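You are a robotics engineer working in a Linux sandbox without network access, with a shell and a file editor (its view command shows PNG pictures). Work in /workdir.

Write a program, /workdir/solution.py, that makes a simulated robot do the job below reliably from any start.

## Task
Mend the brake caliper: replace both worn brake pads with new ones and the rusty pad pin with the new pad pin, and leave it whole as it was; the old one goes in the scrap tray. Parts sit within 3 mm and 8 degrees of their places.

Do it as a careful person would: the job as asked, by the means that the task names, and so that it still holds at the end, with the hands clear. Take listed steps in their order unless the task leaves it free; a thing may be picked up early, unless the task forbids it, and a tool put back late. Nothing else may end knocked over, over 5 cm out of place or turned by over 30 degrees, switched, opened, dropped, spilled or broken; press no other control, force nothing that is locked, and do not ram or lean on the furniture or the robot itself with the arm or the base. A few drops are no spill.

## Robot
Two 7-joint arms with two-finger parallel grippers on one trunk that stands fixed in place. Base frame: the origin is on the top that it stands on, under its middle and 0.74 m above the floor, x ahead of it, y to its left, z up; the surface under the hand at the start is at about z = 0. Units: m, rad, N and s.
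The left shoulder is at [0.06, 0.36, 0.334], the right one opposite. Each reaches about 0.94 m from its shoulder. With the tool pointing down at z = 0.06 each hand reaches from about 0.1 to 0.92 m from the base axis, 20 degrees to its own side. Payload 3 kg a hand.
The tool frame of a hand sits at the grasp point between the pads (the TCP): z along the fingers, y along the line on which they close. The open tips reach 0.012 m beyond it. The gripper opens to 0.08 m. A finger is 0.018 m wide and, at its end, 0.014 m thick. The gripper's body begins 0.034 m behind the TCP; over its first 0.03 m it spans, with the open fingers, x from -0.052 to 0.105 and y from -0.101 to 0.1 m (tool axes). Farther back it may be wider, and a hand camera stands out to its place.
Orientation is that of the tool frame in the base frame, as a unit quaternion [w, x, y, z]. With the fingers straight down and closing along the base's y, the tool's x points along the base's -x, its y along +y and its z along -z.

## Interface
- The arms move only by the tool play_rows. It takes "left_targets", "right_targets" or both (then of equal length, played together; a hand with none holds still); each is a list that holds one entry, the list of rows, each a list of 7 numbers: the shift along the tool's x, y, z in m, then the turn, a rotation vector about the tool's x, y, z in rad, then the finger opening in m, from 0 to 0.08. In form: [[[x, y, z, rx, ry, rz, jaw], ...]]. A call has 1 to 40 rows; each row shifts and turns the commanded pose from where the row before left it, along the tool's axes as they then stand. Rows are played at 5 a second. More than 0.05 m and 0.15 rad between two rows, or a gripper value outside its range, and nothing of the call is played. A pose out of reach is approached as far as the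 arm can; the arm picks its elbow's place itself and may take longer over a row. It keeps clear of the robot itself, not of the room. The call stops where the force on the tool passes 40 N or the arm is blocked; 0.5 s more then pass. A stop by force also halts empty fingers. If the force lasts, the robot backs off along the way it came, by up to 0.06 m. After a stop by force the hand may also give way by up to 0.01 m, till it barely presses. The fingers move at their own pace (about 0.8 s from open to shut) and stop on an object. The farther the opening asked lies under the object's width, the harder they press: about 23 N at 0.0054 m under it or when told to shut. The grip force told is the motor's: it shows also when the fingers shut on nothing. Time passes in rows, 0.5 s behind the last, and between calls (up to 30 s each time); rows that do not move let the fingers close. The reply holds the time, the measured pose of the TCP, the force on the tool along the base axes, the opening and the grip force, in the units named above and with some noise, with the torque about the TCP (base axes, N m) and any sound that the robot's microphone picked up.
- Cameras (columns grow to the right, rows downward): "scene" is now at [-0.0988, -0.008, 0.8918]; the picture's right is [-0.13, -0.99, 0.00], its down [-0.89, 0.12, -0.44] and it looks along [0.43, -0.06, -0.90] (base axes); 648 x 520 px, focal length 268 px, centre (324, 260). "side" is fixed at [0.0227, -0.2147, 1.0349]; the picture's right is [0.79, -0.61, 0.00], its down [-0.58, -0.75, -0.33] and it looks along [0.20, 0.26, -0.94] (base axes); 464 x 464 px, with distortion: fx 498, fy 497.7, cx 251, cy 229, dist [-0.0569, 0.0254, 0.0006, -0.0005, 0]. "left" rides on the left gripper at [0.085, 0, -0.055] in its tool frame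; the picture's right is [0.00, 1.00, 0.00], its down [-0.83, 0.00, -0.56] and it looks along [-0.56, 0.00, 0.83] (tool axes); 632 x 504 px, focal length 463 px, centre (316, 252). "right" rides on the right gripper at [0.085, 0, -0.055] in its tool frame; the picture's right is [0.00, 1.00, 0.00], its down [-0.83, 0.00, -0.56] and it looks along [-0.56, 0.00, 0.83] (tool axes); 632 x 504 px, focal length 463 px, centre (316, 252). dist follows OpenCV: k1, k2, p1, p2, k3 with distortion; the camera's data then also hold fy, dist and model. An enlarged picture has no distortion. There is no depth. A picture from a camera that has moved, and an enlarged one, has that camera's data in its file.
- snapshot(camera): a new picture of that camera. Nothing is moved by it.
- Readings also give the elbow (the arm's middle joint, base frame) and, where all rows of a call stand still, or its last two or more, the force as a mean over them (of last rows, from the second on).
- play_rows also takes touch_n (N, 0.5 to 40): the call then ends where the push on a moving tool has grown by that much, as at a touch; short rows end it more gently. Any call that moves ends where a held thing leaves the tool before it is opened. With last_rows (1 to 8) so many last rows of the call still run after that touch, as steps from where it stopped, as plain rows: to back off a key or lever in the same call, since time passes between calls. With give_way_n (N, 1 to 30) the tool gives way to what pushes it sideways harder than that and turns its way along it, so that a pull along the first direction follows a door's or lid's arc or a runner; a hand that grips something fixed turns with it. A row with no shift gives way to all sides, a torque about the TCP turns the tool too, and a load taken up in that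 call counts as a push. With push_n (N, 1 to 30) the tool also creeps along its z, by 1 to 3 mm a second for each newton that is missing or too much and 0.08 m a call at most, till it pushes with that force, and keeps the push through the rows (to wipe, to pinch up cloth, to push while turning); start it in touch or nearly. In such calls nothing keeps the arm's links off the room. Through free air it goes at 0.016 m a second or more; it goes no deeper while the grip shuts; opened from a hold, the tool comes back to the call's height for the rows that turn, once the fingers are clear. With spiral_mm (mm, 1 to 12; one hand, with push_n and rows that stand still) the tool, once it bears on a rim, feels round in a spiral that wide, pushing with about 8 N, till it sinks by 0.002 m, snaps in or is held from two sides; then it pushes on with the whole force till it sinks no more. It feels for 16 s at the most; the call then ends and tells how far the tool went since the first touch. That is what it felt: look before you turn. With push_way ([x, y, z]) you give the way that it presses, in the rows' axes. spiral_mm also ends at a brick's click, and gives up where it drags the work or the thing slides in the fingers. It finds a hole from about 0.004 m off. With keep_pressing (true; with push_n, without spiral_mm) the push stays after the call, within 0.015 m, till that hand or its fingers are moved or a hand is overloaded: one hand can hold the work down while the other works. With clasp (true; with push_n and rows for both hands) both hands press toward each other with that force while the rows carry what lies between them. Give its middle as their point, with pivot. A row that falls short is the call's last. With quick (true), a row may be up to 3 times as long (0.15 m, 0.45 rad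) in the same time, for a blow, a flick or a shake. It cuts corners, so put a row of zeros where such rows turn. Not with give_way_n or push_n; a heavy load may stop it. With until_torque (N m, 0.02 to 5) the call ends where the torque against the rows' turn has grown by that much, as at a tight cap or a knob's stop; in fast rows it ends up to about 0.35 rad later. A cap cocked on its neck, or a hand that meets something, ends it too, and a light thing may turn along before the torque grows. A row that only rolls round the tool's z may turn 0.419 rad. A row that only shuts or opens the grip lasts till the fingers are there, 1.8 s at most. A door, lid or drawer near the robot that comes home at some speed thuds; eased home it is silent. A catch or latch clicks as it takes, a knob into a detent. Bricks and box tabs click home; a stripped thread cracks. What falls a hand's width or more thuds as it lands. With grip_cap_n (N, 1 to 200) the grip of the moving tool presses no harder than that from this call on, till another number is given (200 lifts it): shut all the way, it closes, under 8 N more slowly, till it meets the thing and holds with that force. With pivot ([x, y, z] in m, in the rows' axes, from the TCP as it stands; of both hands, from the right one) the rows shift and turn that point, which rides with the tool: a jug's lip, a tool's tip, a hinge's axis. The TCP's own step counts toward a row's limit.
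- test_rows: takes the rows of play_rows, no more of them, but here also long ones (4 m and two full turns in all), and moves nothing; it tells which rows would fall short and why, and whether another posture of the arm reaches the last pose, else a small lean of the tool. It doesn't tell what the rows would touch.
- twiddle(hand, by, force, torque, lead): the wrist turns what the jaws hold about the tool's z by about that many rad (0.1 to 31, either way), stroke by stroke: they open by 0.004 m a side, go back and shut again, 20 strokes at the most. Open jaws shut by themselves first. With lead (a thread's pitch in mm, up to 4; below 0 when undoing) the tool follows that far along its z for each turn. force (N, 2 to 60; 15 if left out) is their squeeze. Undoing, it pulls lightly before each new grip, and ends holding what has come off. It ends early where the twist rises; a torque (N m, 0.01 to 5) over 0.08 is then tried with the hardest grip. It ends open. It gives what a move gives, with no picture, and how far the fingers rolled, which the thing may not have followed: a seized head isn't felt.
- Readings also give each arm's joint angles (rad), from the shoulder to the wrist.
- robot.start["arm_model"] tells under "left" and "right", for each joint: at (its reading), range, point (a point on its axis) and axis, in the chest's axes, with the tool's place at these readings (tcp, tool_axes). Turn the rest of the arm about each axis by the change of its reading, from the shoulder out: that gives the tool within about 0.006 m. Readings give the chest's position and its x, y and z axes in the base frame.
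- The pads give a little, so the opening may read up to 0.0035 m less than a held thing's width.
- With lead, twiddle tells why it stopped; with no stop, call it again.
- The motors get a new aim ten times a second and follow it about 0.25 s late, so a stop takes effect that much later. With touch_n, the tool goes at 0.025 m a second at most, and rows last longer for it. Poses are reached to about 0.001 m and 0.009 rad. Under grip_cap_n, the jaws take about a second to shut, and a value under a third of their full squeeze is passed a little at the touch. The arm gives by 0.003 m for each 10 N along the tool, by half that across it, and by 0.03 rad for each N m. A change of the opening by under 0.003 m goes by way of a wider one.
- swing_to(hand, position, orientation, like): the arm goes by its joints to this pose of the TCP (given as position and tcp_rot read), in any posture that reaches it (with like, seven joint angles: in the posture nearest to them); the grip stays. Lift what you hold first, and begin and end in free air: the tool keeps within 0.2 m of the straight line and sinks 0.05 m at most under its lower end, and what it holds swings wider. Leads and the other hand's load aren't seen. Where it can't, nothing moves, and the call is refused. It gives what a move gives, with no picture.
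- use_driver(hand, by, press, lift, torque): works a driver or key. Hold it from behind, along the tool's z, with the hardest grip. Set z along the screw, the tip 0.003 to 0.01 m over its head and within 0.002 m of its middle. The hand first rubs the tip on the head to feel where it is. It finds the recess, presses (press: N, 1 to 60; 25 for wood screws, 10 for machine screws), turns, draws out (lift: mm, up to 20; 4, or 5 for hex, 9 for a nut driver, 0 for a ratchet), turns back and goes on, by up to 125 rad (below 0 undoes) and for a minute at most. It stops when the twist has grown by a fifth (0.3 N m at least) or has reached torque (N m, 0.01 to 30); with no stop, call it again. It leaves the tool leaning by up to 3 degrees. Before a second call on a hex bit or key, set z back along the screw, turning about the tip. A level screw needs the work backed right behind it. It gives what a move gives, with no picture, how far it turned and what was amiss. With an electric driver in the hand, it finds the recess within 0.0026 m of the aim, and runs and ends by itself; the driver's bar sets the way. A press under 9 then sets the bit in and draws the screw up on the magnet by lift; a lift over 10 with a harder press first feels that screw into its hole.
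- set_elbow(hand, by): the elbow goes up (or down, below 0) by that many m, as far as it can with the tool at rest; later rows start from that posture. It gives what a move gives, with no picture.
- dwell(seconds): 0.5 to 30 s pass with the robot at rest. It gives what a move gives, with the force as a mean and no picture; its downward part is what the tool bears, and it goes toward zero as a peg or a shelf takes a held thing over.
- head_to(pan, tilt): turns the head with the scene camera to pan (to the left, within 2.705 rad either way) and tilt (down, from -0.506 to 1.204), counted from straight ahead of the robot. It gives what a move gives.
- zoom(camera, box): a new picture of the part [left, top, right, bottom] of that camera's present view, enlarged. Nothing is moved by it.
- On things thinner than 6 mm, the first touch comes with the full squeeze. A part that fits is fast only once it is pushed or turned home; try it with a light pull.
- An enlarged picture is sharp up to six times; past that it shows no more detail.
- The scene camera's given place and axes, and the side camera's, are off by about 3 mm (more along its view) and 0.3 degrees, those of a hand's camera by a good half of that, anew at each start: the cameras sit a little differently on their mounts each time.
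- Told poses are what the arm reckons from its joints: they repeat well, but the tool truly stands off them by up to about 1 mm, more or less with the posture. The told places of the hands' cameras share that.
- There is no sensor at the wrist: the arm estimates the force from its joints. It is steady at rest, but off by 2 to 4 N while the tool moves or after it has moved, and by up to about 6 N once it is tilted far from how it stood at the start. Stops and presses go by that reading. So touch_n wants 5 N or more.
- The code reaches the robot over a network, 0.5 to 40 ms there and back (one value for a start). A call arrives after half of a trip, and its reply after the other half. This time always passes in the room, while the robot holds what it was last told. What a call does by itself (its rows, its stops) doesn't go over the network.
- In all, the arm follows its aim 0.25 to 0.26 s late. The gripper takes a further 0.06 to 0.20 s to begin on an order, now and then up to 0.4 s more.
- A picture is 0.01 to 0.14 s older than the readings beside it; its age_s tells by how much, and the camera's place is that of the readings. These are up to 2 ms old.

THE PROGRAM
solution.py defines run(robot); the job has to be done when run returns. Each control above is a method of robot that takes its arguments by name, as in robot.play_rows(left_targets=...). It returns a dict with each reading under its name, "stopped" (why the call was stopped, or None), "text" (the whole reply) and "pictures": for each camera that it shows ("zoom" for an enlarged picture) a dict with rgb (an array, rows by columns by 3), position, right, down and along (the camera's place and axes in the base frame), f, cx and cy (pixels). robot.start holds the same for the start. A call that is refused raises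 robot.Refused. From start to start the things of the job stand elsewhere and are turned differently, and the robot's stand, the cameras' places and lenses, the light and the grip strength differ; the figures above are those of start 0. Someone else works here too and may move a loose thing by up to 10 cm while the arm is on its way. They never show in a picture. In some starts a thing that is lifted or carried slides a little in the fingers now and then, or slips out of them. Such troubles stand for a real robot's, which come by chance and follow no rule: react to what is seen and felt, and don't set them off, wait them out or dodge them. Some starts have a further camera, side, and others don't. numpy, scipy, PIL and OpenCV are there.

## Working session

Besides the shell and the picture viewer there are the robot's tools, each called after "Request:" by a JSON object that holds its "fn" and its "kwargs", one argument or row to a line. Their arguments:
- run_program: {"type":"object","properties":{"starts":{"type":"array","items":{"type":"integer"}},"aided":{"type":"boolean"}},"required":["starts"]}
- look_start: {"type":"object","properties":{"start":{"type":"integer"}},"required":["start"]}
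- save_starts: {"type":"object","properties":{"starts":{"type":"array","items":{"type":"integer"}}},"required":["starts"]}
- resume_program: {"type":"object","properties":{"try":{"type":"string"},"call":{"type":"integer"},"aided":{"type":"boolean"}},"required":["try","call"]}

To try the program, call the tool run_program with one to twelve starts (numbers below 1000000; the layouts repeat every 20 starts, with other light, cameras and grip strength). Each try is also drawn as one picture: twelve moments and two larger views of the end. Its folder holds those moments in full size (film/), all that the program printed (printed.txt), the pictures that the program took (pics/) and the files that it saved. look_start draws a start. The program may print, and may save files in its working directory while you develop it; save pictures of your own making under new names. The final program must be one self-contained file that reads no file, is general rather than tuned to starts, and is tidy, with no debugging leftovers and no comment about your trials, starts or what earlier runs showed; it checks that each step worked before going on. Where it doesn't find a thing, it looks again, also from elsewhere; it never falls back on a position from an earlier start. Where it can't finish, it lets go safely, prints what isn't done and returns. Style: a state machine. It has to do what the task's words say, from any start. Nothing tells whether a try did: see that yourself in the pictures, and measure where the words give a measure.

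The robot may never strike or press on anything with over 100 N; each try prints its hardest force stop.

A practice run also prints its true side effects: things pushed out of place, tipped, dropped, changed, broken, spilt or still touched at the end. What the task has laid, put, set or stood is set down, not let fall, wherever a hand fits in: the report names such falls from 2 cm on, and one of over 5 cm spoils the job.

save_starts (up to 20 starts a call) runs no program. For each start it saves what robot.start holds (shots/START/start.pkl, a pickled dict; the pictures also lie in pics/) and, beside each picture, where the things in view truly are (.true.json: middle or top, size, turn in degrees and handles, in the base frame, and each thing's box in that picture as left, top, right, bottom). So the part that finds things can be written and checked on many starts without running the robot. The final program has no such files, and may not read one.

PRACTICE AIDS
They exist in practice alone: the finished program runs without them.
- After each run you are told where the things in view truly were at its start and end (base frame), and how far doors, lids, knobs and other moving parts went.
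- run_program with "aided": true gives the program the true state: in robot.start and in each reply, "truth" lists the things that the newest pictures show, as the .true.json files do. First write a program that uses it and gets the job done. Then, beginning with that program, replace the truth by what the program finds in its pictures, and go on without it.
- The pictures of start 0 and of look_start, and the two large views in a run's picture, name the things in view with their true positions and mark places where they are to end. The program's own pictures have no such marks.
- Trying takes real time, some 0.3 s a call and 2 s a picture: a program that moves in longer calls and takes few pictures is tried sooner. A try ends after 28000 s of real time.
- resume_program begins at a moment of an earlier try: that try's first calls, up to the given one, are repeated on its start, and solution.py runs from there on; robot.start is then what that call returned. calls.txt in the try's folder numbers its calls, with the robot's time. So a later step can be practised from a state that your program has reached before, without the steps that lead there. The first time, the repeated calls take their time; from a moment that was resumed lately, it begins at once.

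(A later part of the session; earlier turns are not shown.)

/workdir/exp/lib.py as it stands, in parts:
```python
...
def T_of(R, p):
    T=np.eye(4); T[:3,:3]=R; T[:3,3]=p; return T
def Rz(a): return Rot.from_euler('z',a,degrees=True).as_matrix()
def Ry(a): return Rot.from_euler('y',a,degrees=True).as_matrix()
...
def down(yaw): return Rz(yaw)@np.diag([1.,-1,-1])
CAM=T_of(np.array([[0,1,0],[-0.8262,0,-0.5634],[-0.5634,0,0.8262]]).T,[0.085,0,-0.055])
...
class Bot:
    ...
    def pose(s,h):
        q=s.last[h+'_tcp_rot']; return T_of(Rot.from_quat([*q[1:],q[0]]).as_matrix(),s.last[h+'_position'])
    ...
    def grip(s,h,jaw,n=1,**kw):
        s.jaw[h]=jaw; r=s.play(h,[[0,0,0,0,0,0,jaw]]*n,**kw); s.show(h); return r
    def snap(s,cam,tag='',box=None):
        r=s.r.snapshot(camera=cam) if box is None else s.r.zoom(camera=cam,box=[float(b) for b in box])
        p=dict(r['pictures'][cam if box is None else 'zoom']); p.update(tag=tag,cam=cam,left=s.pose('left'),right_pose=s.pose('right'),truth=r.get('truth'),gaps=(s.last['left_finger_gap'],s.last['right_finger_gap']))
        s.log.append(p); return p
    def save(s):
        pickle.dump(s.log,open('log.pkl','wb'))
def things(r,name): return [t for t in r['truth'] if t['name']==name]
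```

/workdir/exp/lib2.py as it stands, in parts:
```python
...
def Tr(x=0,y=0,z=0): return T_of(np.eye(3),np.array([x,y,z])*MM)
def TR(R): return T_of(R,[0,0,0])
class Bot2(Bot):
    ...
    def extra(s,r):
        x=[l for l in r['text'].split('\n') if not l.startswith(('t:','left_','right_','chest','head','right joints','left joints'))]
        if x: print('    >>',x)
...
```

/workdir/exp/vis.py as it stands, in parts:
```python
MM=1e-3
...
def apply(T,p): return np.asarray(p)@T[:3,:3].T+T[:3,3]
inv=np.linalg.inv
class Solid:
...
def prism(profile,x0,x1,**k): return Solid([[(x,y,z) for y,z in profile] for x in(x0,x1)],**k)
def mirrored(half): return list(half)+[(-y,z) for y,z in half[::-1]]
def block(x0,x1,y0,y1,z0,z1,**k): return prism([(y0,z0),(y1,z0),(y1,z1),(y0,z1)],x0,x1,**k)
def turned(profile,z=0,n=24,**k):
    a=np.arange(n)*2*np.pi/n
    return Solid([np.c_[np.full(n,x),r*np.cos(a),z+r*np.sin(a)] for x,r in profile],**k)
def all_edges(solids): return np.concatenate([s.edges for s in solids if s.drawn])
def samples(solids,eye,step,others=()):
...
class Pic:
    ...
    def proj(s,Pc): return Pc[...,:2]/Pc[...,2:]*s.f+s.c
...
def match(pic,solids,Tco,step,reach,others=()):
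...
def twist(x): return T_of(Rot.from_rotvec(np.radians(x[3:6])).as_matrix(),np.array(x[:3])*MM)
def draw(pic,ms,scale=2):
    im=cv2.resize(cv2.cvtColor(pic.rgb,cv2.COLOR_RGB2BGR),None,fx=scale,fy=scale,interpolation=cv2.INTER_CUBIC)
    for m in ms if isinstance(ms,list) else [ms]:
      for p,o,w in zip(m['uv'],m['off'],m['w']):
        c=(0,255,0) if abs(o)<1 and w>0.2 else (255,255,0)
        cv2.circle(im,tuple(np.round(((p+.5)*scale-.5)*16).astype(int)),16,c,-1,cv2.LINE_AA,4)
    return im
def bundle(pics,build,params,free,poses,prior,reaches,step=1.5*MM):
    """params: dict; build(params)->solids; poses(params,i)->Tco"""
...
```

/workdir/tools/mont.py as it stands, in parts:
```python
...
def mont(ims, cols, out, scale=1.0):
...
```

Request:
{"fn": "run_program", "kwargs": {
  "starts": [2,3,5,8,10,13,16,19],
  "aided": true
}}

```text
start 2: the program ran to its end; ended at 49 s after 22 calls; force stops 0; side effects: brake pad is still touched; picture: runs/006_start2/film.png
truly, at the start (base frame, m): new brake pad middle [0.261, -0.184, 0.044], turned -110.0 degrees; new brake pad middle [0.278, -0.137, 0.044], turned -110.0 degrees; new pad pin middle [0.21, -0.14, 0.027], turned 15.0 degrees; worn brake pad middle [0.283, 0.003, 0.168], turned -105.0 degrees; worn brake pad middle [0.287, 0.017, 0.168], turned 75.0 degrees; rusty pad pin middle [0.283, 0.004, 0.181], turned -105.0 degrees; scrap tray top [0.242, 0.179, 0.004], turned -96.0 degrees; brake leaflet middle [0.49, -0.024, 0.133], turned -85.0 degrees
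truly, at the end (base frame, m): new brake pad middle [0.261, -0.184, 0.044], turned -110.0 degrees; new brake pad middle [0.279, -0.136, 0.044], turned -110.0 degrees; new pad pin middle [0.21, -0.14, 0.027], turned -4.0 degrees; worn brake pad middle [0.283, 0.003, 0.168], turned -105.0 degrees; worn brake pad middle [0.287, 0.017, 0.168], turned 75.0 degrees; rusty pad pin middle [0.283, 0.004, 0.181], turned -105.0 degrees; scrap tray top [0.242, 0.179, 0.004], turned -96.0 degrees; pad holder middle [0.246, -0.151, 0.014], turned -110.0 degrees; brake leaflet middle [0.49, -0.024, 0.133], turned -85.0 degrees; scrap tray middle [0.242, 0.179, 0.015], turned -96.0 degrees
     16.6 ([-2.0, 0.0, 34.0], 0) ([-3.0, -0.0, 35.0], 0) ([-3.0, 0.0, 35.0], 0)
     31.0 ([-3.0, -0.0, 33.0], 0) ([-2.0, -0.0, 35.0], 0) ([-3.0, -1.0, 34.0], 0)
     45.4 ([-2.0, -0.0, 34.0], 0) ([-3.0, -0.0, 35.0], 0) ([-3.0, -0.0, 34.0], 0)
STOP stopped in row 4 (right hand): the force on the tool changed by as much as was asked; the commanded pose now lies on the row's line, as far along as the tool got
     >> ["stopped in row 4 (right hand): the force on the tool changed by as much as was asked; the commanded pose now lies on the row's line, as far along as the tool got"]
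ended 47.7 [ 0.2775 -0.1391  0.0779] 0.0213
changed [('new brake pad', [0.279, -0.136, 0.044], -110.0, 0), ('new pad pin', [0.21, -0.14, 0.027], -4.0, 90), ('pad holder', [0.246, -0.151, 0.014], -110.0, 0), ('scrap tray', [0.242, 0.179, 0.015], -96.0, 0)]

start 3: the program ran to its end; ended at 19 s after 8 calls; force stops 0; side effects: brake pad is still touched; picture: runs/006_start3/film.png
truly, at the start (base frame, m): new brake pad middle [0.19, -0.114, 0.044], turned -105.0 degrees; new brake pad middle [0.203, -0.066, 0.044], turned -105.0 degrees; new pad pin middle [0.136, -0.075, 0.027], turned 25.0 degrees; worn brake pad middle [0.233, 0.053, 0.168], turned -105.0 degrees; worn brake pad middle [0.237, 0.067, 0.168], turned 75.0 degrees; rusty pad pin middle [0.233, 0.054, 0.181], turned -105.0 degrees; scrap tray top [0.225, 0.222, 0.004], turned -102.0 degrees; brake leaflet middle [0.483, -0.004, 0.133], turned -87.0 degrees; scrap tray middle [0.225, 0.222, 0.015], turned -102.0 degrees
truly, at the end (base frame, m): new brake pad middle [0.19, -0.114, 0.044], turned -105.0 degrees; new brake pad middle [0.203, -0.067, 0.056], turned -105.0 degrees; new pad pin middle [0.136, -0.075, 0.027], turned 11.0 degrees; worn brake pad middle [0.233, 0.053, 0.168], turned -105.0 degrees; worn brake pad middle [0.237, 0.067, 0.168], turned 75.0 degrees; rusty pad pin middle [0.233, 0.054, 0.181], turned -105.0 degrees; scrap tray top [0.225, 0.222, 0.004], turned -102.0 degrees; pad holder middle [0.173, -0.084, 0.014], turned -105.0 degrees; brake leaflet middle [0.483, -0.004, 0.133], turned -87.0 degrees; scrap tray middle [0.225, 0.222, 0.015], turned -102.0 degrees
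     15.6 ([-2.0, 0.0, 34.0], 0) ([-2.0, -0.0, 34.0], 0) ([-3.0, -0.0, 35.0], 0)
STOP stopped in row 4 (right hand): the force on the tool changed by as much as was asked; the commanded pose now lies on the row's line, as far along as the tool got
     >> ["stopped in row 4 (right hand): the force on the tool changed by as much as was asked; the commanded pose now lies on the row's line, as far along as the tool got"]
ended 17.4 [ 0.2026 -0.0685  0.0897] 0.0213
changed [('new brake pad', [0.203, -0.067, 0.056], -105.0, 2), ('new pad pin', [0.136, -0.075, 0.027], 11.0, 90), ('pad holder', [0.173, -0.084, 0.014], -105.0, 0)]

start 5: the program ran to its end; ended at 63 s after 29 calls; force stops 0; side effects: none; picture: runs/006_start5/film.png
truly, at the start (base frame, m): new brake pad middle [0.351, -0.189, 0.044], turned -100.0 degrees; new brake pad middle [0.359, -0.14, 0.044], turned -100.0 degrees; new pad pin middle [0.293, -0.155, 0.027], turned 26.0 degrees; worn brake pad middle [0.233, 0.003, 0.168], turned -105.0 degrees; worn brake pad middle [0.237, 0.017, 0.168], turned 75.0 degrees; rusty pad pin middle [0.233, 0.004, 0.181], turned -105.0 degrees; scrap tray top [0.296, 0.157, 0.004], turned -101.0 degrees; brake leaflet middle [0.565, -0.014, 0.133], turned -85.0 degrees
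truly, at the end (base frame, m): new brake pad middle [0.351, -0.189, 0.044], turned -100.0 degrees; new brake pad middle [0.358, -0.14, 0.044], turned -100.0 degrees; new pad pin middle [0.293, -0.155, 0.027], turned 10.0 degrees; worn brake pad middle [0.233, 0.003, 0.168], turned -105.0 degrees; worn brake pad middle [0.237, 0.017, 0.168], turned 75.0 degrees; rusty pad pin middle [0.233, 0.004, 0.181], turned -105.0 degrees; scrap tray top [0.296, 0.157, 0.004], turned -101.0 degrees; pad holder middle [0.33, -0.16, 0.014], turned -100.0 degrees; brake leaflet middle [0.565, -0.014, 0.133], turned -85.0 degrees; scrap tray middle [0.296, 0.157, 0.015], turned -101.0 degrees
     16.6 ([-3.0, -0.0, 34.0], 0) ([-3.0, -0.0, 35.0], 0) ([-3.0, -1.0, 35.0], 1)
     31.3 ([-3.0, -0.0, 34.0], 0) ([-3.0, -0.0, 34.0], 0) ([-3.0, 0.0, 34.0], 0)
     45.9 ([-3.0, -0.0, 34.0], 0) ([-4.0, -0.0, 34.0], 0) ([-3.0, -0.0, 34.0], 0)
     60.4 ([-3.0, 0.0, 33.0], 0) ([-3.0, -0.0, 33.0], 0) ([-3.0, -0.0, 33.0], 0)
 changed [('new brake pad', [0.358, -0.14, 0.044], -100.0, 0), ('new pad pin', [0.293, -0.155, 0.027], 10.0, 90), ('pad holder', [0.33, -0.16, 0.014], -100.0, 0), ('scrap tray', [0.296, 0.157, 0.015], -101.0, 0)]

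start 8: the program ran to its end; ended at 43 s after 21 calls; force stops 0; side effects: none; picture: runs/006_start8/film.png
truly, at the start (base frame, m): new brake pad middle [0.229, -0.105, 0.044], turned -109.0 degrees; new brake pad middle [0.245, -0.058, 0.044], turned -109.0 degrees; new pad pin middle [0.177, -0.063, 0.027], turned 21.0 degrees; worn brake pad middle [0.283, 0.053, 0.168], turned -105.0 degrees; worn brake pad middle [0.287, 0.067, 0.168], turned 75.0 degrees; rusty pad pin middle [0.283, 0.054, 0.181], turned -105.0 degrees; scrap tray top [0.359, 0.227, 0.004], turned -99.0 degrees; brake leaflet middle [0.598, -0.023, 0.133], turned -81.0 degrees
truly, at the end (base frame, m): new brake pad middle [0.229, -0.105, 0.044], turned -109.0 degrees; new brake pad middle [0.315, -0.033, 0.008], turned 14.0 degrees; new pad pin middle [0.177, -0.061, 0.027], turned -16.0 degrees; worn brake pad middle [0.283, 0.053, 0.168], turned -105.0 degrees; worn brake pad middle [0.287, 0.067, 0.168], turned 75.0 degrees; rusty pad pin middle [0.283, 0.054, 0.181], turned -105.0 degrees; scrap tray top [0.359, 0.227, 0.004], turned -99.0 degrees; pad holder middle [0.214, -0.074, 0.014], turned -109.0 degrees; scrap tray middle [0.359, 0.227, 0.015], turned -99.0 degrees; brake leaflet middle [0.598, -0.023, 0.133], turned -81.0 degrees
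     14.7 ([-3.0, -0.0, 34.0], 0) ([-2.0, -1.0, 35.0], 0) ([-2.0, 0.0, 34.0], 0)
     27.9 ([-3.0, -1.0, 33.0], 0) ([-2.0, -1.0, 34.0], 0) ([-2.0, -0.0, 34.0], 0)
    STOP stopped in row 14 (right hand): the held thing left the tool; the commanded pose is now the measured one
     >> ['stopped in row 14 (right hand): the held thing left the tool; the commanded pose is now the measured one']
ended 41.8 [ 0.2457 -0.062   0.1106] 0.0
changed [('new brake pad', [0.315, -0.033, 0.008], 14.0, 90), ('new pad pin', [0.177, -0.061, 0.027], -16.0, 90), ('pad holder', [0.214, -0.074, 0.014], -109.0, 0), ('scrap tray', [0.359, 0.227, 0.015], -99.0, 0)]

start 10: the program ran to its end; ended at 14 s after 7 calls; force stops 0; side effects: none; picture: runs/006_start10/film.png
truly, at the start (base frame, m): new brake pad middle [0.312, -0.253, 0.044], turned -111.0 degrees; new brake pad middle [0.329, -0.207, 0.044], turned -111.0 degrees; new pad pin middle [0.261, -0.209, 0.027], turned 15.0 degrees; worn brake pad middle [0.283, -0.047, 0.168], turned -105.0 degrees; worn brake pad middle [0.287, -0.033, 0.168], turned 75.0 degrees; rusty pad pin middle [0.283, -0.046, 0.181], turned -105.0 degrees; scrap tray top [0.237, 0.166, 0.004], turned -114.0 degrees; pad holder middle [0.297, -0.221, 0.014], turned -111.0 degrees; brake leaflet middle [0.599, -0.121, 0.133], turned -87.0 degrees
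truly, at the end (base frame, m): new brake pad middle [0.312, -0.253, 0.044], turned -111.0 degrees; new brake pad middle [0.328, -0.206, 0.044], turned -111.0 degrees; new pad pin middle [0.261, -0.209, 0.027], turned 11.0 degrees; worn brake pad middle [0.283, -0.047, 0.168], turned -105.0 degrees; worn brake pad middle [0.287, -0.033, 0.168], turned 75.0 degrees; rusty pad pin middle [0.283, -0.046, 0.181], turned -105.0 degrees; scrap tray top [0.237, 0.166, 0.004], turned -114.0 degrees; pad holder middle [0.297, -0.221, 0.014], turned -111.0 degrees; brake leaflet middle [0.599, -0.121, 0.133], turned -87.0 degrees; scrap tray middle [0.237, 0.166, 0.015], turned -114.0 degrees
    STOP stopped in row 2 (right hand): the held thing left the tool; the commanded pose is now the measured one
     >> ['stopped in row 2 (right hand): the held thing left the tool; the commanded pose is now the measured one']
ended 12.6 [ 0.3268 -0.2098  0.1131] 0.0
changed [('new brake pad', [0.328, -0.206, 0.044], -111.0, 0), ('new pad pin', [0.261, -0.209, 0.027], 11.0, 90), ('scrap tray', [0.237, 0.166, 0.015], -114.0, 0)]

start 13: the program ran to its end; ended at 21 s after 8 calls; force stops 0; side effects: brake pad is still touched; picture: runs/006_start13/film.png
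truly, at the start (base frame, m): new brake pad middle [0.348, -0.205, 0.044], turned -68.0 degrees; new brake pad middle [0.329, -0.159, 0.044], turned -68.0 degrees; new pad pin middle [0.281, -0.206, 0.027], turned 59.0 degrees; worn brake pad middle [0.283, -0.047, 0.168], turned -105.0 degrees; worn brake pad middle [0.287, -0.033, 0.168], turned 75.0 degrees; rusty pad pin middle [0.283, -0.046, 0.181], turned -105.0 degrees; scrap tray top [0.295, 0.118, 0.004], turned -86.0 degrees; brake leaflet middle [0.555, -0.061, 0.133], turned -97.0 degrees; pad holder middle [0.315, -0.191, 0.014], turned -68.0 degrees
truly, at the end (base frame, m): new brake pad middle [0.348, -0.205, 0.044], turned -68.0 degrees; new brake pad middle [0.329, -0.159, 0.055], turned -69.0 degrees; new pad pin middle [0.281, -0.206, 0.027], turned 55.0 degrees; worn brake pad middle [0.283, -0.047, 0.168], turned -105.0 degrees; worn brake pad middle [0.287, -0.033, 0.168], turned 75.0 degrees; rusty pad pin middle [0.283, -0.046, 0.181], turned -105.0 degrees; scrap tray top [0.295, 0.118, 0.004], turned -86.0 degrees; pad holder middle [0.315, -0.191, 0.014], turned -68.0 degrees; brake leaflet middle [0.555, -0.061, 0.133], turned -97.0 degrees; scrap tray middle [0.295, 0.118, 0.015], turned -86.0 degrees
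     17.3 ([-2.0, 0.0, 34.0], 0) ([-3.0, -0.0, 35.0], 0) ([-3.0, 0.0, 34.0], 0)
STOP stopped in row 4 (right hand): the force on the tool changed by as much as was asked; the commanded pose now lies on the row's line, as far along as the tool got
     >> ["stopped in row 4 (right hand): the force on the tool changed by as much as was asked; the commanded pose now lies on the row's line, as far along as the tool got"]
ended 19.0 [ 0.3303 -0.1611  0.0892] 0.0211
changed [('new brake pad', [0.329, -0.159, 0.055], -69.0, 0), ('new pad pin', [0.281, -0.206, 0.027], 55.0, 90), ('scrap tray', [0.295, 0.118, 0.015], -86.0, 0)]

start 16: the program ran to its end; ended at 49 s after 22 calls; force stops 0; side effects: brake pad is still touched; picture: runs/006_start16/film.png
truly, at the start (base frame, m): new brake pad middle [0.379, -0.218, 0.044], turned -89.0 degrees; new brake pad middle [0.378, -0.168, 0.044], turned -89.0 degrees; new pad pin middle [0.316, -0.195, 0.027], turned 36.0 degrees; worn brake pad middle [0.283, -0.047, 0.168], turned -105.0 degrees; worn brake pad middle [0.287, -0.033, 0.168], turned 75.0 degrees; rusty pad pin middle [0.283, -0.046, 0.181], turned -105.0 degrees; scrap tray top [0.237, 0.163, 0.004], turned -64.0 degrees; brake leaflet middle [0.596, -0.07, 0.133], turned -85.0 degrees
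truly, at the end (base frame, m): new brake pad middle [0.379, -0.218, 0.044], turned -89.0 degrees; new brake pad middle [0.381, -0.168, 0.044], turned -89.0 degrees; new pad pin middle [0.316, -0.195, 0.027], turned 18.0 degrees; worn brake pad middle [0.283, -0.047, 0.168], turned -105.0 degrees; worn brake pad middle [0.287, -0.033, 0.168], turned 75.0 degrees; rusty pad pin middle [0.283, -0.046, 0.181], turned -105.0 degrees; scrap tray top [0.237, 0.163, 0.004], turned -64.0 degrees; pad holder middle [0.354, -0.193, 0.014], turned -89.0 degrees; brake leaflet middle [0.596, -0.07, 0.133], turned -85.0 degrees; scrap tray middle [0.237, 0.163, 0.015], turned -64.0 degrees
     17.0 ([-3.0, -0.0, 34.0], 0) ([-3.0, -0.0, 34.0], 0) ([-3.0, -0.0, 34.0], 0)
     31.2 ([-2.0, -0.0, 33.0], 0) ([-2.0, -1.0, 34.0], 0) ([-2.0, 0.0, 34.0], 0)
     45.4 ([-2.0, 0.0, 34.0], 0) ([-1.0, -0.0, 34.0], 0) ([-1.0, -0.0, 34.0], 0)
STOP stopped in row 4 (right hand): the force on the tool changed by as much as was asked; the commanded pose now lies on the row's line, as far along as the tool got
     >> ["stopped in row 4 (right hand): the force on the tool changed by as much as was asked; the commanded pose now lies on the row's line, as far along as the tool got"]
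ended 47.6 [ 0.3807 -0.1696  0.0778] 0.0209
changed [('new brake pad', [0.381, -0.168, 0.044], -89.0, 0), ('new pad pin', [0.316, -0.195, 0.027], 18.0, 90), ('pad holder', [0.354, -0.193, 0.014], -89.0, 0), ('scrap tray', [0.237, 0.163, 0.015], -64.0, 0)]

start 19: the program ran to its end; ended at 59 s after 29 calls; force stops 0; side effects: none; picture: runs/006_start19/film.png
truly, at the start (base frame, m): new brake pad middle [0.377, -0.101, 0.044], turned -86.0 degrees; new brake pad middle [0.374, -0.051, 0.044], turned -86.0 degrees; new pad pin middle [0.313, -0.081, 0.027], turned 43.0 degrees; worn brake pad middle [0.283, 0.053, 0.168], turned -105.0 degrees; worn brake pad middle [0.287, 0.067, 0.168], turned 75.0 degrees; rusty pad pin middle [0.283, 0.054, 0.181], turned -105.0 degrees; scrap tray top [0.308, 0.222, 0.004], turned -112.0 degrees; brake leaflet middle [0.607, 0.023, 0.133], turned -94.0 degrees
truly, at the end (base frame, m): new brake pad middle [0.377, -0.101, 0.044], turned -86.0 degrees; new brake pad middle [0.375, -0.05, 0.044], turned -86.0 degrees; new pad pin middle [0.313, -0.081, 0.027], turned 26.0 degrees; worn brake pad middle [0.283, 0.053, 0.168], turned -105.0 degrees; worn brake pad middle [0.287, 0.067, 0.168], turned 75.0 degrees; rusty pad pin middle [0.283, 0.054, 0.181], turned -105.0 degrees; scrap tray top [0.308, 0.222, 0.004], turned -112.0 degrees; pad holder middle [0.351, -0.077, 0.014], turned -86.0 degrees; brake leaflet middle [0.607, 0.023, 0.133], turned -94.0 degrees; scrap tray middle [0.308, 0.222, 0.015], turned -112.0 degrees
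     15.0 ([-3.0, 0.0, 34.0], 0) ([-3.0, -0.0, 34.0], 0) ([-2.0, 0.0, 35.0], 0)
     28.6 ([-3.0, -0.0, 34.0], 0) ([-3.0, -0.0, 35.0], 0) ([-3.0, 0.0, 34.0], 0)
     42.4 ([-3.0, -1.0, 34.0], 0) ([-2.0, -0.0, 35.0], 0) ([-3.0, -0.0, 34.0], 0)
     56.2 ([-3.0, 0.0, 33.0], 0) ([-2.0, -0.0, 34.0], 0) ([-2.0, -1.0, 34.0], 0)
 changed [('new brake pad', [0.375, -0.05, 0.044], -86.0, 0), ('new pad pin', [0.313, -0.081, 0.027], 26.0, 90), ('pad holder', [0.351, -0.077, 0.014], -86.0, 0), ('scrap tray', [0.308, 0.222, 0.015], -112.0, 0)]
```

```bash
cd /workdir && cat > exp/fit_fing.py <<'EOF'
exec(open('/workdir/exp/lib.py').read()); exec(open('/workdir/exp/vis.py').read())
import sys; sys.path.insert(0,'/workdir/tools'); from mont import mont
pics=[];Ms=[]
for s in range(20):
    d=pickle.load(open(f'/workdir/shots/{s}/start.pkl','rb'))
    for h in('left','right'):
        p=Pic(d['pictures'][h]); am=d['arm_model'][h]
        T=T_of(np.array(am['tool_axes']),d[h+'_position']); T2=T_of(np.array(am['tool_axes']).T,d[h+'_position'])
        M=inv(T2)@p.T; Ms.append([*M[:3,3]*1e3,*Rot.from_matrix(CAM[:3,:3].T@M[:3,:3]).as_rotvec(degrees=True),*Rot.from_matrix(CAM[:3,:3].T@(inv(T)@p.T)[:3,:3]).as_rotvec(degrees=True),*(np.array(am['tcp'])+d['chest position']-d[h+'_position'])*1e3]); pics.append(p)
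Ms=np.array(Ms); print(Ms[:6].round(2)); print(Ms.mean(0).round(2),Ms.std(0).round(2))
def build(p,gap=80):
    S=[]
    for s in(1,-1):
        pr=mirrored([(p['w0'],12),(p['w1'],p['z1']),(p['w2'],p['z2']),(p['w'],p['z3']),(p['w'],p['zb'])])
        S.append(Solid([[(x,s*(gap/2+y),z) for x,z in pr] for y in(p['y0'],p['y1'])]))
        S.append(Solid([[(x,s*(gap/2+y),z) for x,z in pr] for y in(p['y1']+.3,p['y2'])]))
    return S
P=dict(w0=4,w1=6.5,z1=11.3,w2=8.2,z2=9.5,w=8.75,z3=7,zb=-5.5,y0=.3,y1=9.5,y2=14); dims=list(P)
n=24; pics=pics[:n]
P.update({f'v{j}_{i}':0 for i in range(6) for j in range(n)})
poses=lambda p,j: inv(CAM@twist([p[f'v{j}_{i}'] for i in range(6)]))
prior=lambda k:(1.2 if int(k[-1])<3 else 0.12) if k[0]=='v' else 1
P,ms=bundle(pics,build,P,[k for k in P if k not in dims],poses,prior,[20,14,10,8,6],step=1*MM)
P,ms=bundle(pics,build,P,list(P),poses,prior,[6,4,3,3],step=1*MM)
print({k:round(float(v),2) for k,v in P.items() if k[0]!='v'})
V=np.array([[P[f'v{j}_{i}'] for i in range(6)] for j in range(n)]); print(V[:8].round(2),V.mean(0),V.std(0))
mont([draw(pics[i],ms[i],3)[1050:,:520] for i in range(0,6)],3,'/workdir/tmp/m.png')
EOF
time python3 exp/fit_fing.py
```

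```text
[[ 84.83  -0.85 -55.55  -0.    -0.02  -0.06  -0.35  -0.02  -0.06  -0.1    0.     0.  ]
 [ 85.4    0.38 -54.05   0.    -0.01  -0.07   0.21  -0.01  -0.07  -0.3   -0.1    0.  ]
 [ 84.13  -0.11 -55.35   0.06  -0.03  -0.01   0.12  -0.03  -0.01   0.    -0.1    0.2 ]
 [ 85.15  -0.22 -54.22   0.05  -0.04  -0.03   0.16  -0.04  -0.03   0.1   -0.1    0.  ]
 [ 84.84   0.47 -55.54   0.02  -0.02   0.01   0.1   -0.02   0.01   0.1    0.     0.  ]
 [ 85.02  -0.34 -54.27   0.02  -0.02   0.01   0.05  -0.02   0.01   0.2   -0.1   -0.1 ]]
[ 85.     0.06 -54.8    0.06  -0.    -0.01   0.07  -0.    -0.01   0.04   0.01   0.03] [0.54 0.44 0.63 0.05 0.04 0.04 0.12 0.04 0.04 0.14 0.12 0.12]
inliers 0.33 n 9710
inliers 0.5 n 9946
{'w0': 4.3, 'w1': 5.99, 'z1': 11.46, 'w2': 8.84, 'z2': 9.2, 'w': 9.42, 'z3': 7.06, 'zb': -5.52, 'y0': 0.52, 'y1': 9.1, 'y2': 14.25}
[[-0.03 -2.29  0.7   0.04  0.02  0.07]
 [-0.68  0.69 -0.25 -0.01  0.    0.04]
 [ 1.35  0.66 -2.3  -0.03 -0.   -0.1 ]
 [ 0.32 -1.12 -2.63  0.    0.05  0.09]
 [-0.33 -0.16 -3.37 -0.02 -0.03 -0.1 ]
 [ 0.31  0.11 -1.28 -0.01 -0.02 -0.05]
 [ 0.41 -0.71 -2.04 -0.    0.04  0.1 ]
 [ 0.69 -1.05 -3.39 -0.    0.07  0.12]] [ 0.0679 -0.2781 -0.9718 -0.0025  0.0078  0.0068] [0.6062 0.8793 1.9055 0.0211 0.0317 0.0675]
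real	0m4.573s
user	0m5.683s
sys	0m0.219s
```

View /workdir/tmp/m.png

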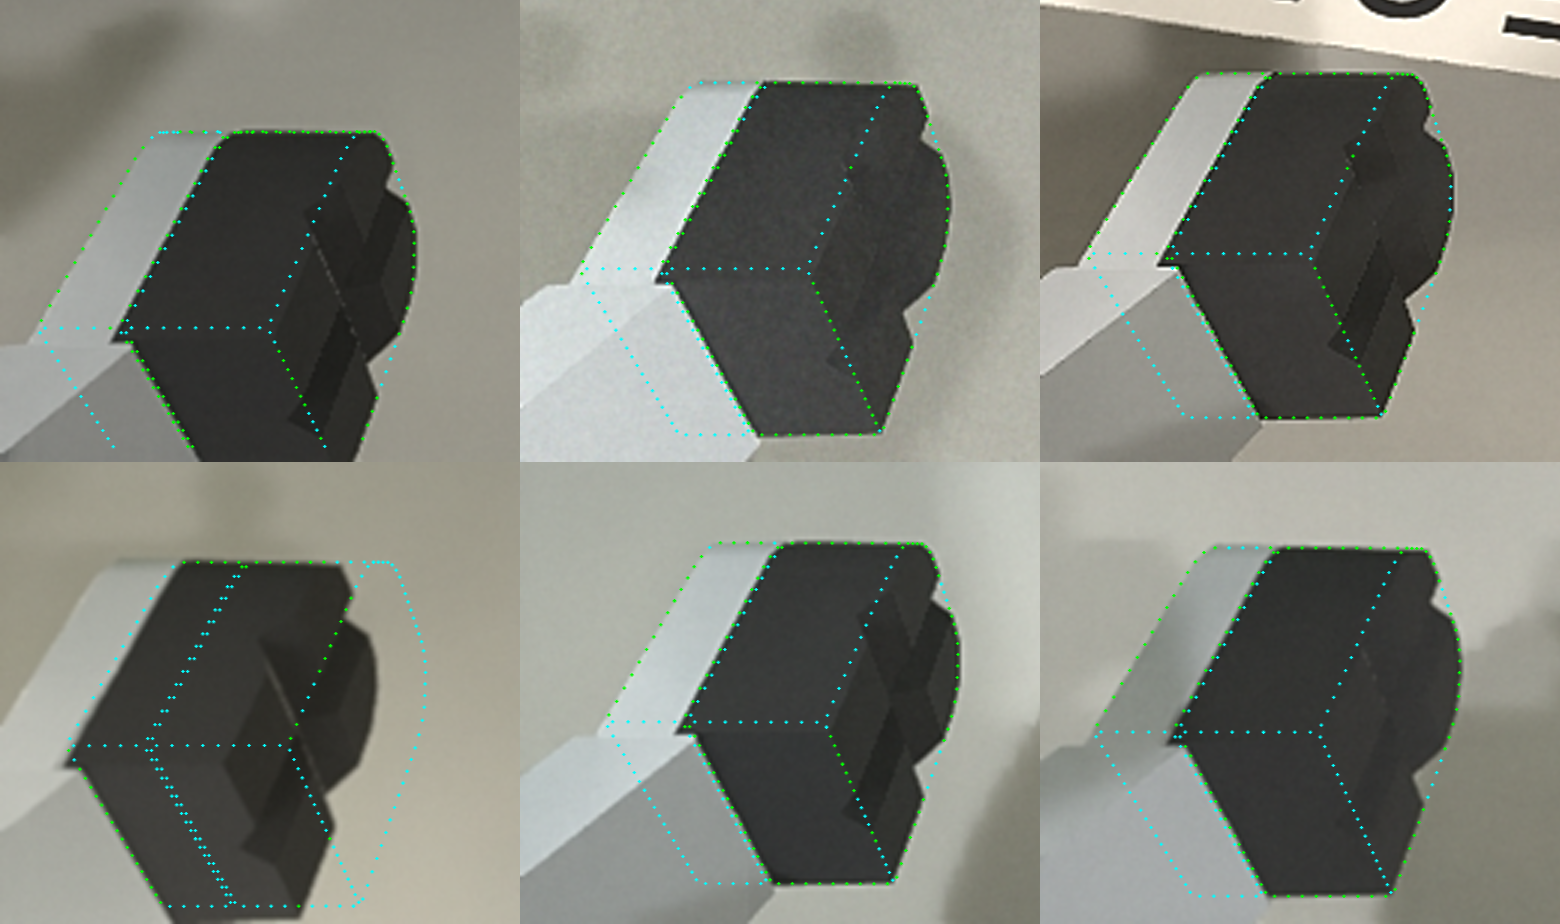

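```bash
cd /workdir && cat > exp/fit_fing.py <<'EOF'
exec(open('/workdir/exp/lib.py').read()); exec(open('/workdir/exp/vis.py').read())
import sys,itertools; sys.path.insert(0,'/workdir/tools'); from mont import mont
pics=[]
for s in range(20):
    d=pickle.load(open(f'/workdir/shots/{s}/start.pkl','rb'))
    for h in('left','right'): pics.append(Pic(d['pictures'][h]))
def build(p,gap=80):
    S=[]
    for s in(1,-1):
        r=p['r']; pr=mirrored([(p['w']-r+r*np.sin(a),12-r+r*np.cos(a)) for a in np.radians([0,22.5,45,67.5,90])]+[(p['w'],p['zb'])])
        S.append(Solid([[(x,s*(gap/2+y),z) for x,z in pr] for y in(p['y0'],p['y1'])]))
        S.append(Solid([[(x,s*(gap/2+y),z) for x,z in pr] for y in(p['y1']+.15,p['y2'])]))
        S.append(Solid([[(x,s*(gap/2+y),z) for y,z in[(p['y3'],p['zb']-.15),(15,p['zb']-.15),(24,-22),(p['y3']+9,-22)]] for x in(-9,9)],drawn=False))
    return S
P=dict(r=4.5,w=9,zb=-6,y0=0,y1=10,y2=14.6,y3=8.3); dims=list(P)
n=40
P.update({f'v{j}_{i}':0 for i in range(6) for j in range(n)})
S=build(P); idx,t,_=samples(S,CAM[:3,3],1*MM); E=all_edges(S); X=apply(inv(CAM),E[idx,0]+(E[idx,1]-E[idx,0])*t[:,None])
G=np.array(list(itertools.product(np.arange(-4,4.1,.4),np.arange(-4,4.1,.4),np.arange(-7,7.1,.7))))
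for j,p in enumerate(pics):
    g=np.sqrt(np.minimum(30,np.sqrt((cv2.Sobel(p.img,-1,1,0)**2+cv2.Sobel(p.img,-1,0,1)**2).sum(2))/8))
    uv=p.proj(X[None]-G[:,None]*MM).astype(np.float32); sc=cv2.remap(g,uv[...,0],uv[...,1],cv2.INTER_LINEAR).mean(1)
    for i in range(3): P[f'v{j}_{i}']=G[sc.argmax(),i]
poses=lambda p,j: inv(CAM@twist([p[f'v{j}_{i}'] for i in range(6)]))
prior=lambda k:(1.2 if int(k[-1])<3 else 0.15) if k[0]=='v' else 1
P,ms=bundle(pics,build,P,list(P),poses,prior,[5,4,3,3,2],step=1*MM)
print({k:round(float(v),2) for k,v in P.items() if k[0]!='v'})
V=np.array([[P[f'v{j}_{i}'] for i in range(6)] for j in range(n)]); print(V[[25,37]].round(2),V.mean(0),V.std(0),np.abs(V).max(0))
mont([draw(pics[i],ms[i],3)[1050:,:520] for i in (0,3,4)],3,'/workdir/tmp/m.png')
EOF
time python3 exp/fit_fing.py
cat > exp/e5.py <<'EOF'
def run(robot):
    b=Bot2(robot); s=robot.start; h='right'
    up=lambda T,z:T_of(T[:3,:3],[*T[:2,3],z])
    D=lambda a:TR(down(a))
    def pad(): 
        t=things(b.last,'new brake pad')[1]; print('      pad',t['centre'],'tilt',t['tilt'],'rel',(apply(inv(b.pose(h)),t['centre'])*1e3).round(0)); return t
    def go(*a,**k):
        r=b.go(h,*a,**k); pad()
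        if 'left the tool' in r['text'] or 'out of reach' in r['text']: raise StopIteration
    b.go('left',up(b.pose('left'),.56),T_of(down(235),[0.35,0.75,0.58]))
    t=pad(); G=up(T_of(Rz(t['yaw']),t['centre'])@Tr(2.5,0,0)@D(0),.0715)
    go(up(b.cmd[h],.36),up(G,.36),up(G,.12),jaw=0.036); go(G,step=.012); b.grip(h,0.0,1); b.snap(h,'gripped')
    go(up(G,.11),step=.015); b.snap(h,'lifted')
    F=T_of(Rz(-90),[0.38,-0.33,0])   # foot of the pad on the table
    def at(e,pitch,press=0): # pad leans by e toward its lining, tool by pitch
        p=(F@TR(Ry(-e))@Tr(0,0,51.5-press))[:3,3]+[0,0,0.007*np.sin(np.radians(e))]
        return T_of(F[:3,:3]@down(0)@Ry(pitch),p)@Tr(0,0,-8)
    go(up(G,.15),up(at(0,0),.15),up(at(20,20),.09),tag='over'); go(at(20,20),step=.008,tag='down')
    b.grip(h,0.0,1,grip_cap_n=6)
    for e in(40,60,80): go(at(e-10,20,1),at(e,20,1),step=.008,tag=f'lay {e}')
    b.snap(h,'laid'); b.extra(b.grip(h,0.036,grip_cap_n=200)); go(up(b.cmd[h],.08)); b.snap(h,'flat')
    t=pad(); F=T_of(Rz(-90),[t['centre'][0],t['centre'][1]-.0317,0])
    G=up(at(90,0),.0135); go(up(G,.05)); go(G,step=.008,tag='at flat')
    b.grip(h,0.0,2,grip_cap_n=3)
    for e in(75,60,45,30,15,0): go(at(e+7,0,0),at(e,0,0.5),step=.008,tag=f'raise {e}')
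    b.grip(h,0.0,2,grip_cap_n=200); b.snap(h,'raised')
    go(up(b.cmd[h],.1)); b.snap(h,'raised')
    b.save()
EOF
cat exp/lib.py exp/vis.py exp/lib2.py exp/e5.py > solution.py
```

```text
inliers 0.65 n 10346
{'r': 4.3, 'w': 8.75, 'zb': -5.47, 'y0': 0.26, 'y1': 9.77, 'y2': 14.73, 'y3': 8.3}
[[ 0.28  1.56 -1.21  0.01  0.02  0.09]
 [ 1.47  0.36  0.77  0.    0.02  0.06]] [ 0.2982 -0.4931 -1.277  -0.001   0.0008  0.0003] [1.4958 1.0672 2.4632 0.0053 0.02   0.0479] [3.4532 2.6786 7.0197 0.0114 0.0567 0.1154]
real	0m8.714s
user	0m9.397s
sys	0m0.684s
```

View /workdir/tmp/m.png

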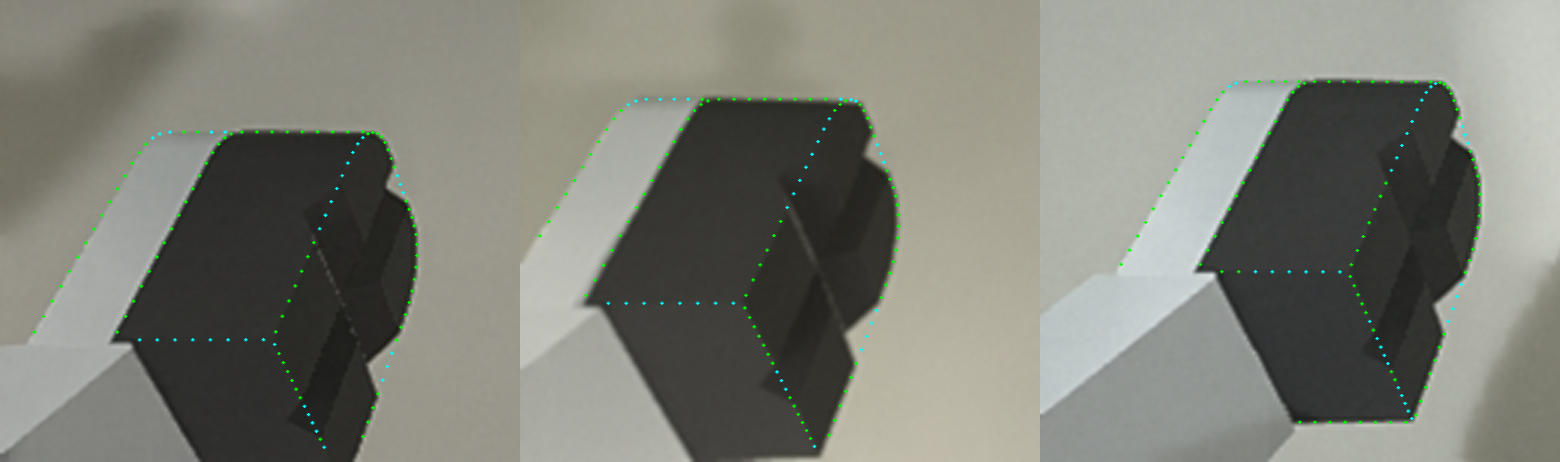

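Request:
{"fn": "run_program", "kwargs": {
  "starts": [19],
  "aided": true
}}

```text
start 19: the program ran to its end; ended at 37 s after 30 calls; force stops 0; side effects: brake pad is still touched; picture: runs/007_start19/film.png
truly, at the start (base frame, m): new brake pad middle [0.377, -0.101, 0.044], turned -86.0 degrees; new brake pad middle [0.374, -0.051, 0.044], turned -86.0 degrees; new pad pin middle [0.313, -0.081, 0.027], turned 43.0 degrees; worn brake pad middle [0.283, 0.053, 0.168], turned -105.0 degrees; worn brake pad middle [0.287, 0.067, 0.168], turned 75.0 degrees; rusty pad pin middle [0.283, 0.054, 0.181], turned -105.0 degrees; scrap tray top [0.308, 0.222, 0.004], turned -112.0 degrees; brake leaflet middle [0.607, 0.023, 0.133], turned -94.0 degrees
truly, at the end (base frame, m): new brake pad middle [0.377, -0.101, 0.044], turned -86.0 degrees; new brake pad middle [0.379, -0.338, 0.072], turned -90.0 degrees; new pad pin middle [0.313, -0.081, 0.027], turned 39.0 degrees; worn brake pad middle [0.283, 0.053, 0.168], turned -105.0 degrees; worn brake pad middle [0.287, 0.067, 0.168], turned 75.0 degrees; rusty pad pin middle [0.283, 0.054, 0.181], turned -105.0 degrees; scrap tray top [0.308, 0.222, 0.004], turned -112.0 degrees; pad holder middle [0.351, -0.077, 0.014], turned -86.0 degrees; brake leaflet middle [0.607, 0.023, 0.133], turned -94.0 degrees
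-0.   0.   0.2] F [0.1, -0.3, -0.7] gap 0.0216 25.0 j7 -0.489
      pad [0.38, -0.316, 0.031] tilt 20 rel [-3. -0. 28.]
r 17.1 err [-0.4  0.3 -0. ] [-0.   0.   0.2] F [0.5, -0.4, -0.9] gap 0.0218 5.2 j7 -0.489
lay 40 r 18.4 err [-0.2  0.2  1.3] [0.  0.1 0.3] F [-0.5, -0.4, 3.3] gap 0.0221 5.9 j7 -0.447
      pad [0.38, -0.307, 0.027] tilt 36 rel [ 3. -0. 28.]
lay 60 r 19.7 err [-0.4 -0.1  0.5] [0.  0.1 0.3] F [-0.3, -0.8, 0.8] gap 0.0221 5.6 j7 -0.379
      pad [0.38, -0.302, 0.02] tilt 57 rel [11. -0. 24.]
lay 80 r 21.0 err [-0.8  0.4  0.3] [0.  0.1 0.3] F [0.5, -1.0, 0.9] gap 0.0218 6.3 j7 -0.305
      pad [0.379, -0.3, 0.011] tilt 78 rel [17.  0. 20.]
r 22.4 err [0.3 0.  0.3] [-0.   0.   0.2] F [0.0, -1.0, 0.4] gap 0.0359 0.1 j7 -0.309
 r 23.4 err [-0.7 -0.3 -0.2] [ 0.1 -0.   0.2] F [0.1, 0.9, -2.6] gap 0.0359 0.1 j7 -0.564
      pad [0.38, -0.299, 0.005] tilt 90 rel [-6. -1. 78.]
      pad [0.38, -0.299, 0.005] tilt 90 rel [-6. -1. 78.]
 r 24.5 err [-0.1  0.3  0.1] [-0.2 -0.1 -0.2] F [-1.3, 0.0, 0.9] gap 0.0359 0.1 j7 -1.011
      pad [0.38, -0.299, 0.005] tilt 90 rel [20. -0. 45.]
at flat r 26.0 err [-0.1 -0.4 -0.3] [-0.2 -0.1  0. ] F [-0.6, 0.2, 1.2] gap 0.0359 0.1 j7 -0.85
      pad [0.38, -0.299, 0.005] tilt 90 rel [19. -0.  8.]
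r 29.4 err [ 0.3 -0.3 -0.2] [0.2 0.  0.1] F [-0.4, 0.3, 0.2] gap 0.0221 2.9 j7 -0.838
raise 75 r 30.5 err [-0.6 -0.3  0.3] [0.2 0.  0.1] F [-0.1, 0.7, -2.1] gap 0.0221 2.5 j7 -0.874
      pad [0.379, -0.3, 0.013] tilt 72 rel [18.  0. 15.]
raise 60 r 31.4 err [ 0.1 -0.5 -0.3] [0.2 0.  0.1] F [0.2, 0.8, -1.7] gap 0.0221 2.3 j7 -0.935
      pad [0.38, -0.303, 0.02] tilt 58 rel [16.  0. 19.]
raise 45 r 32.3 err [-1.  -0.3 -0.2] [0.2 0.  0.1] F [-1.1, 1.4, -2.3] gap 0.0221 2.5 j7 -1.014
      pad [0.379, -0.308, 0.025] tilt 44 rel [13.  0. 24.]
raise 30 r 33.2 err [-0.3 -0.1 -0.5] [0.2 0.  0.1] F [-1.5, 0.5, -1.6] gap 0.0218 2.9 j7 -1.1
      pad [0.38, -0.315, 0.029] tilt 32 rel [10. -0. 26.]
raise 15 r 34.1 err [-0.5  0.4 -0.1] [0.2 0.  0. ] F [-0.5, 1.0, -1.8] gap 0.0218 3.0 j7 -1.173
      pad [0.38, -0.324, 0.031] tilt 26 rel [ 7. -0. 28.]
raise 0 r 35.0 err [-1.  -0.2 -0. ] [0.2 0.  0.1] F [0.3, 0.9, -1.5] gap 0.0221 2.5 j7 -1.22
      pad [0.379, -0.338, 0.031] tilt 24 rel [ 7.  0. 28.]
r 35.9 err [-0.1 -0.6 -0.1] [0.2 0.  0.1] F [-0.1, 0.8, -1.7] gap 0.0216 24.5 j7 -1.22
 r 36.8 err [-1.  -0.3  0.3] [-0.   0.3  0.2] F [-0.7, -0.7, -2.4] gap 0.0216 23.9 j7 -1.613
      pad [0.379, -0.338, 0.072] tilt 24 rel [ 7. -0. 28.]
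```

```bash
cd /workdir && cat > exp/fit_rest.py <<'EOF'
exec(open('/workdir/exp/lib.py').read()); exec(open('/workdir/exp/vis.py').read()); exec(open('/workdir/exp/lib2.py').read())
import sys,json; sys.path.insert(0,'/workdir/tools'); from mont import mont
def column(x,y,prof,n=16,**k):
    a=np.arange(n)*2*np.pi/n
    return Solid([np.c_[x+r*np.cos(a),y+r*np.sin(a),np.full(n,z)] for z,r in prof],**k)
def cal():
    return [block(-55,55,-65,65,0,8),block(-28,-10,-17,17,8,130),column(-21,28,[(169,4.6),(176,4.6)],6),column(-21,28,[(176,3.3),(187,3.3)])]+[column(a*45,b*55,[(8,5),(11,5)]) for a in(1,-1) for b in(1,-1)]+[turned([(2,10),(12,10)],86,6)]
def post(): return [column(0,0,[(0,50),(45,50)]),block(-70,65,-28,28,95,112),Solid([[(x+17*np.cos(a),17*np.sin(a),z) for a in np.arange(12)*np.pi/6] for x,z in[(0,110),(-100,850)]])]
def tray(): return [block(-70,70,-85,85,0,30),block(-66,66,-81,81,30.2,30.3)]
def leaf(): return [prism([(-96.5,0),(96.5,265),(96.5,0)],-210,210)]
def over(p,items,sc=1.5):
    return draw(p,[match(p,S,inv(p.T)@T,4*MM,2) for S,T in items],sc)
ims=[]
for s in(1,6):
    d=pickle.load(open(f'/workdir/shots/{s}/start.pkl','rb')); t={x['name']:x for x in json.load(open(f'/workdir/shots/{s}/pics/000_scene.true.json'))['things']}
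    p=Pic(d['pictures']['scene']); F=lambda n:T_of(Rz(t[n]['yaw']),np.array(t[n].get('centre',t[n].get('top')))*[1,1,0])
    ims.append(over(p,[(cal(),F('rusty pad pin')@Tr(-6.5)),(post(),np.eye(4)),(tray(),F('scrap tray')),(leaf(),F('brake leaflet'))],1.4))
L=pickle.load(open('/workdir/runs/004_start12/log.pkl','rb'))
ims.append(over(Pic(L[15]),[(post(),np.eye(4))],1.4))
L=pickle.load(open('/workdir/runs/005_start15/log.pkl','rb'))
ims.append(over(Pic(L[6]),[(post(),np.eye(4)),(cal(),T_of(Rz(-105),[.235,.01,0]))],2.4)[:700,600:])
mont(ims,2,'/workdir/tmp/m.png')
d=pickle.load(open(f'/workdir/shots/5/start.pkl','rb')); p=Pic(d['pictures']['scene'])
ray=lambda u,v:p.T[:3,:3]@[(u-324)/p.f,(v-260)/p.f,1]
r=ray(272,294); B=p.T[:3,3]-r*p.T[2,3]/r[2]; r=ray(264,80); print('rack post',B,p.T[:3,3]+r*np.linalg.norm((B-p.T[:3,3])[:2])/np.linalg.norm(r[:2]))
for uv in[(600,440),(520,365)]:
    r=ray(*uv); print('wall',p.T[:3,3]-r*p.T[2,3]/r[2])
EOF
python3 exp/fit_rest.py
```

```text
rack post [0.5068 0.307  0.    ] [0.5052 0.3077 0.4051]
wall [ 0.7035 -0.3115  0.    ]
wall [ 0.7437 -0.118   0.    ]
```

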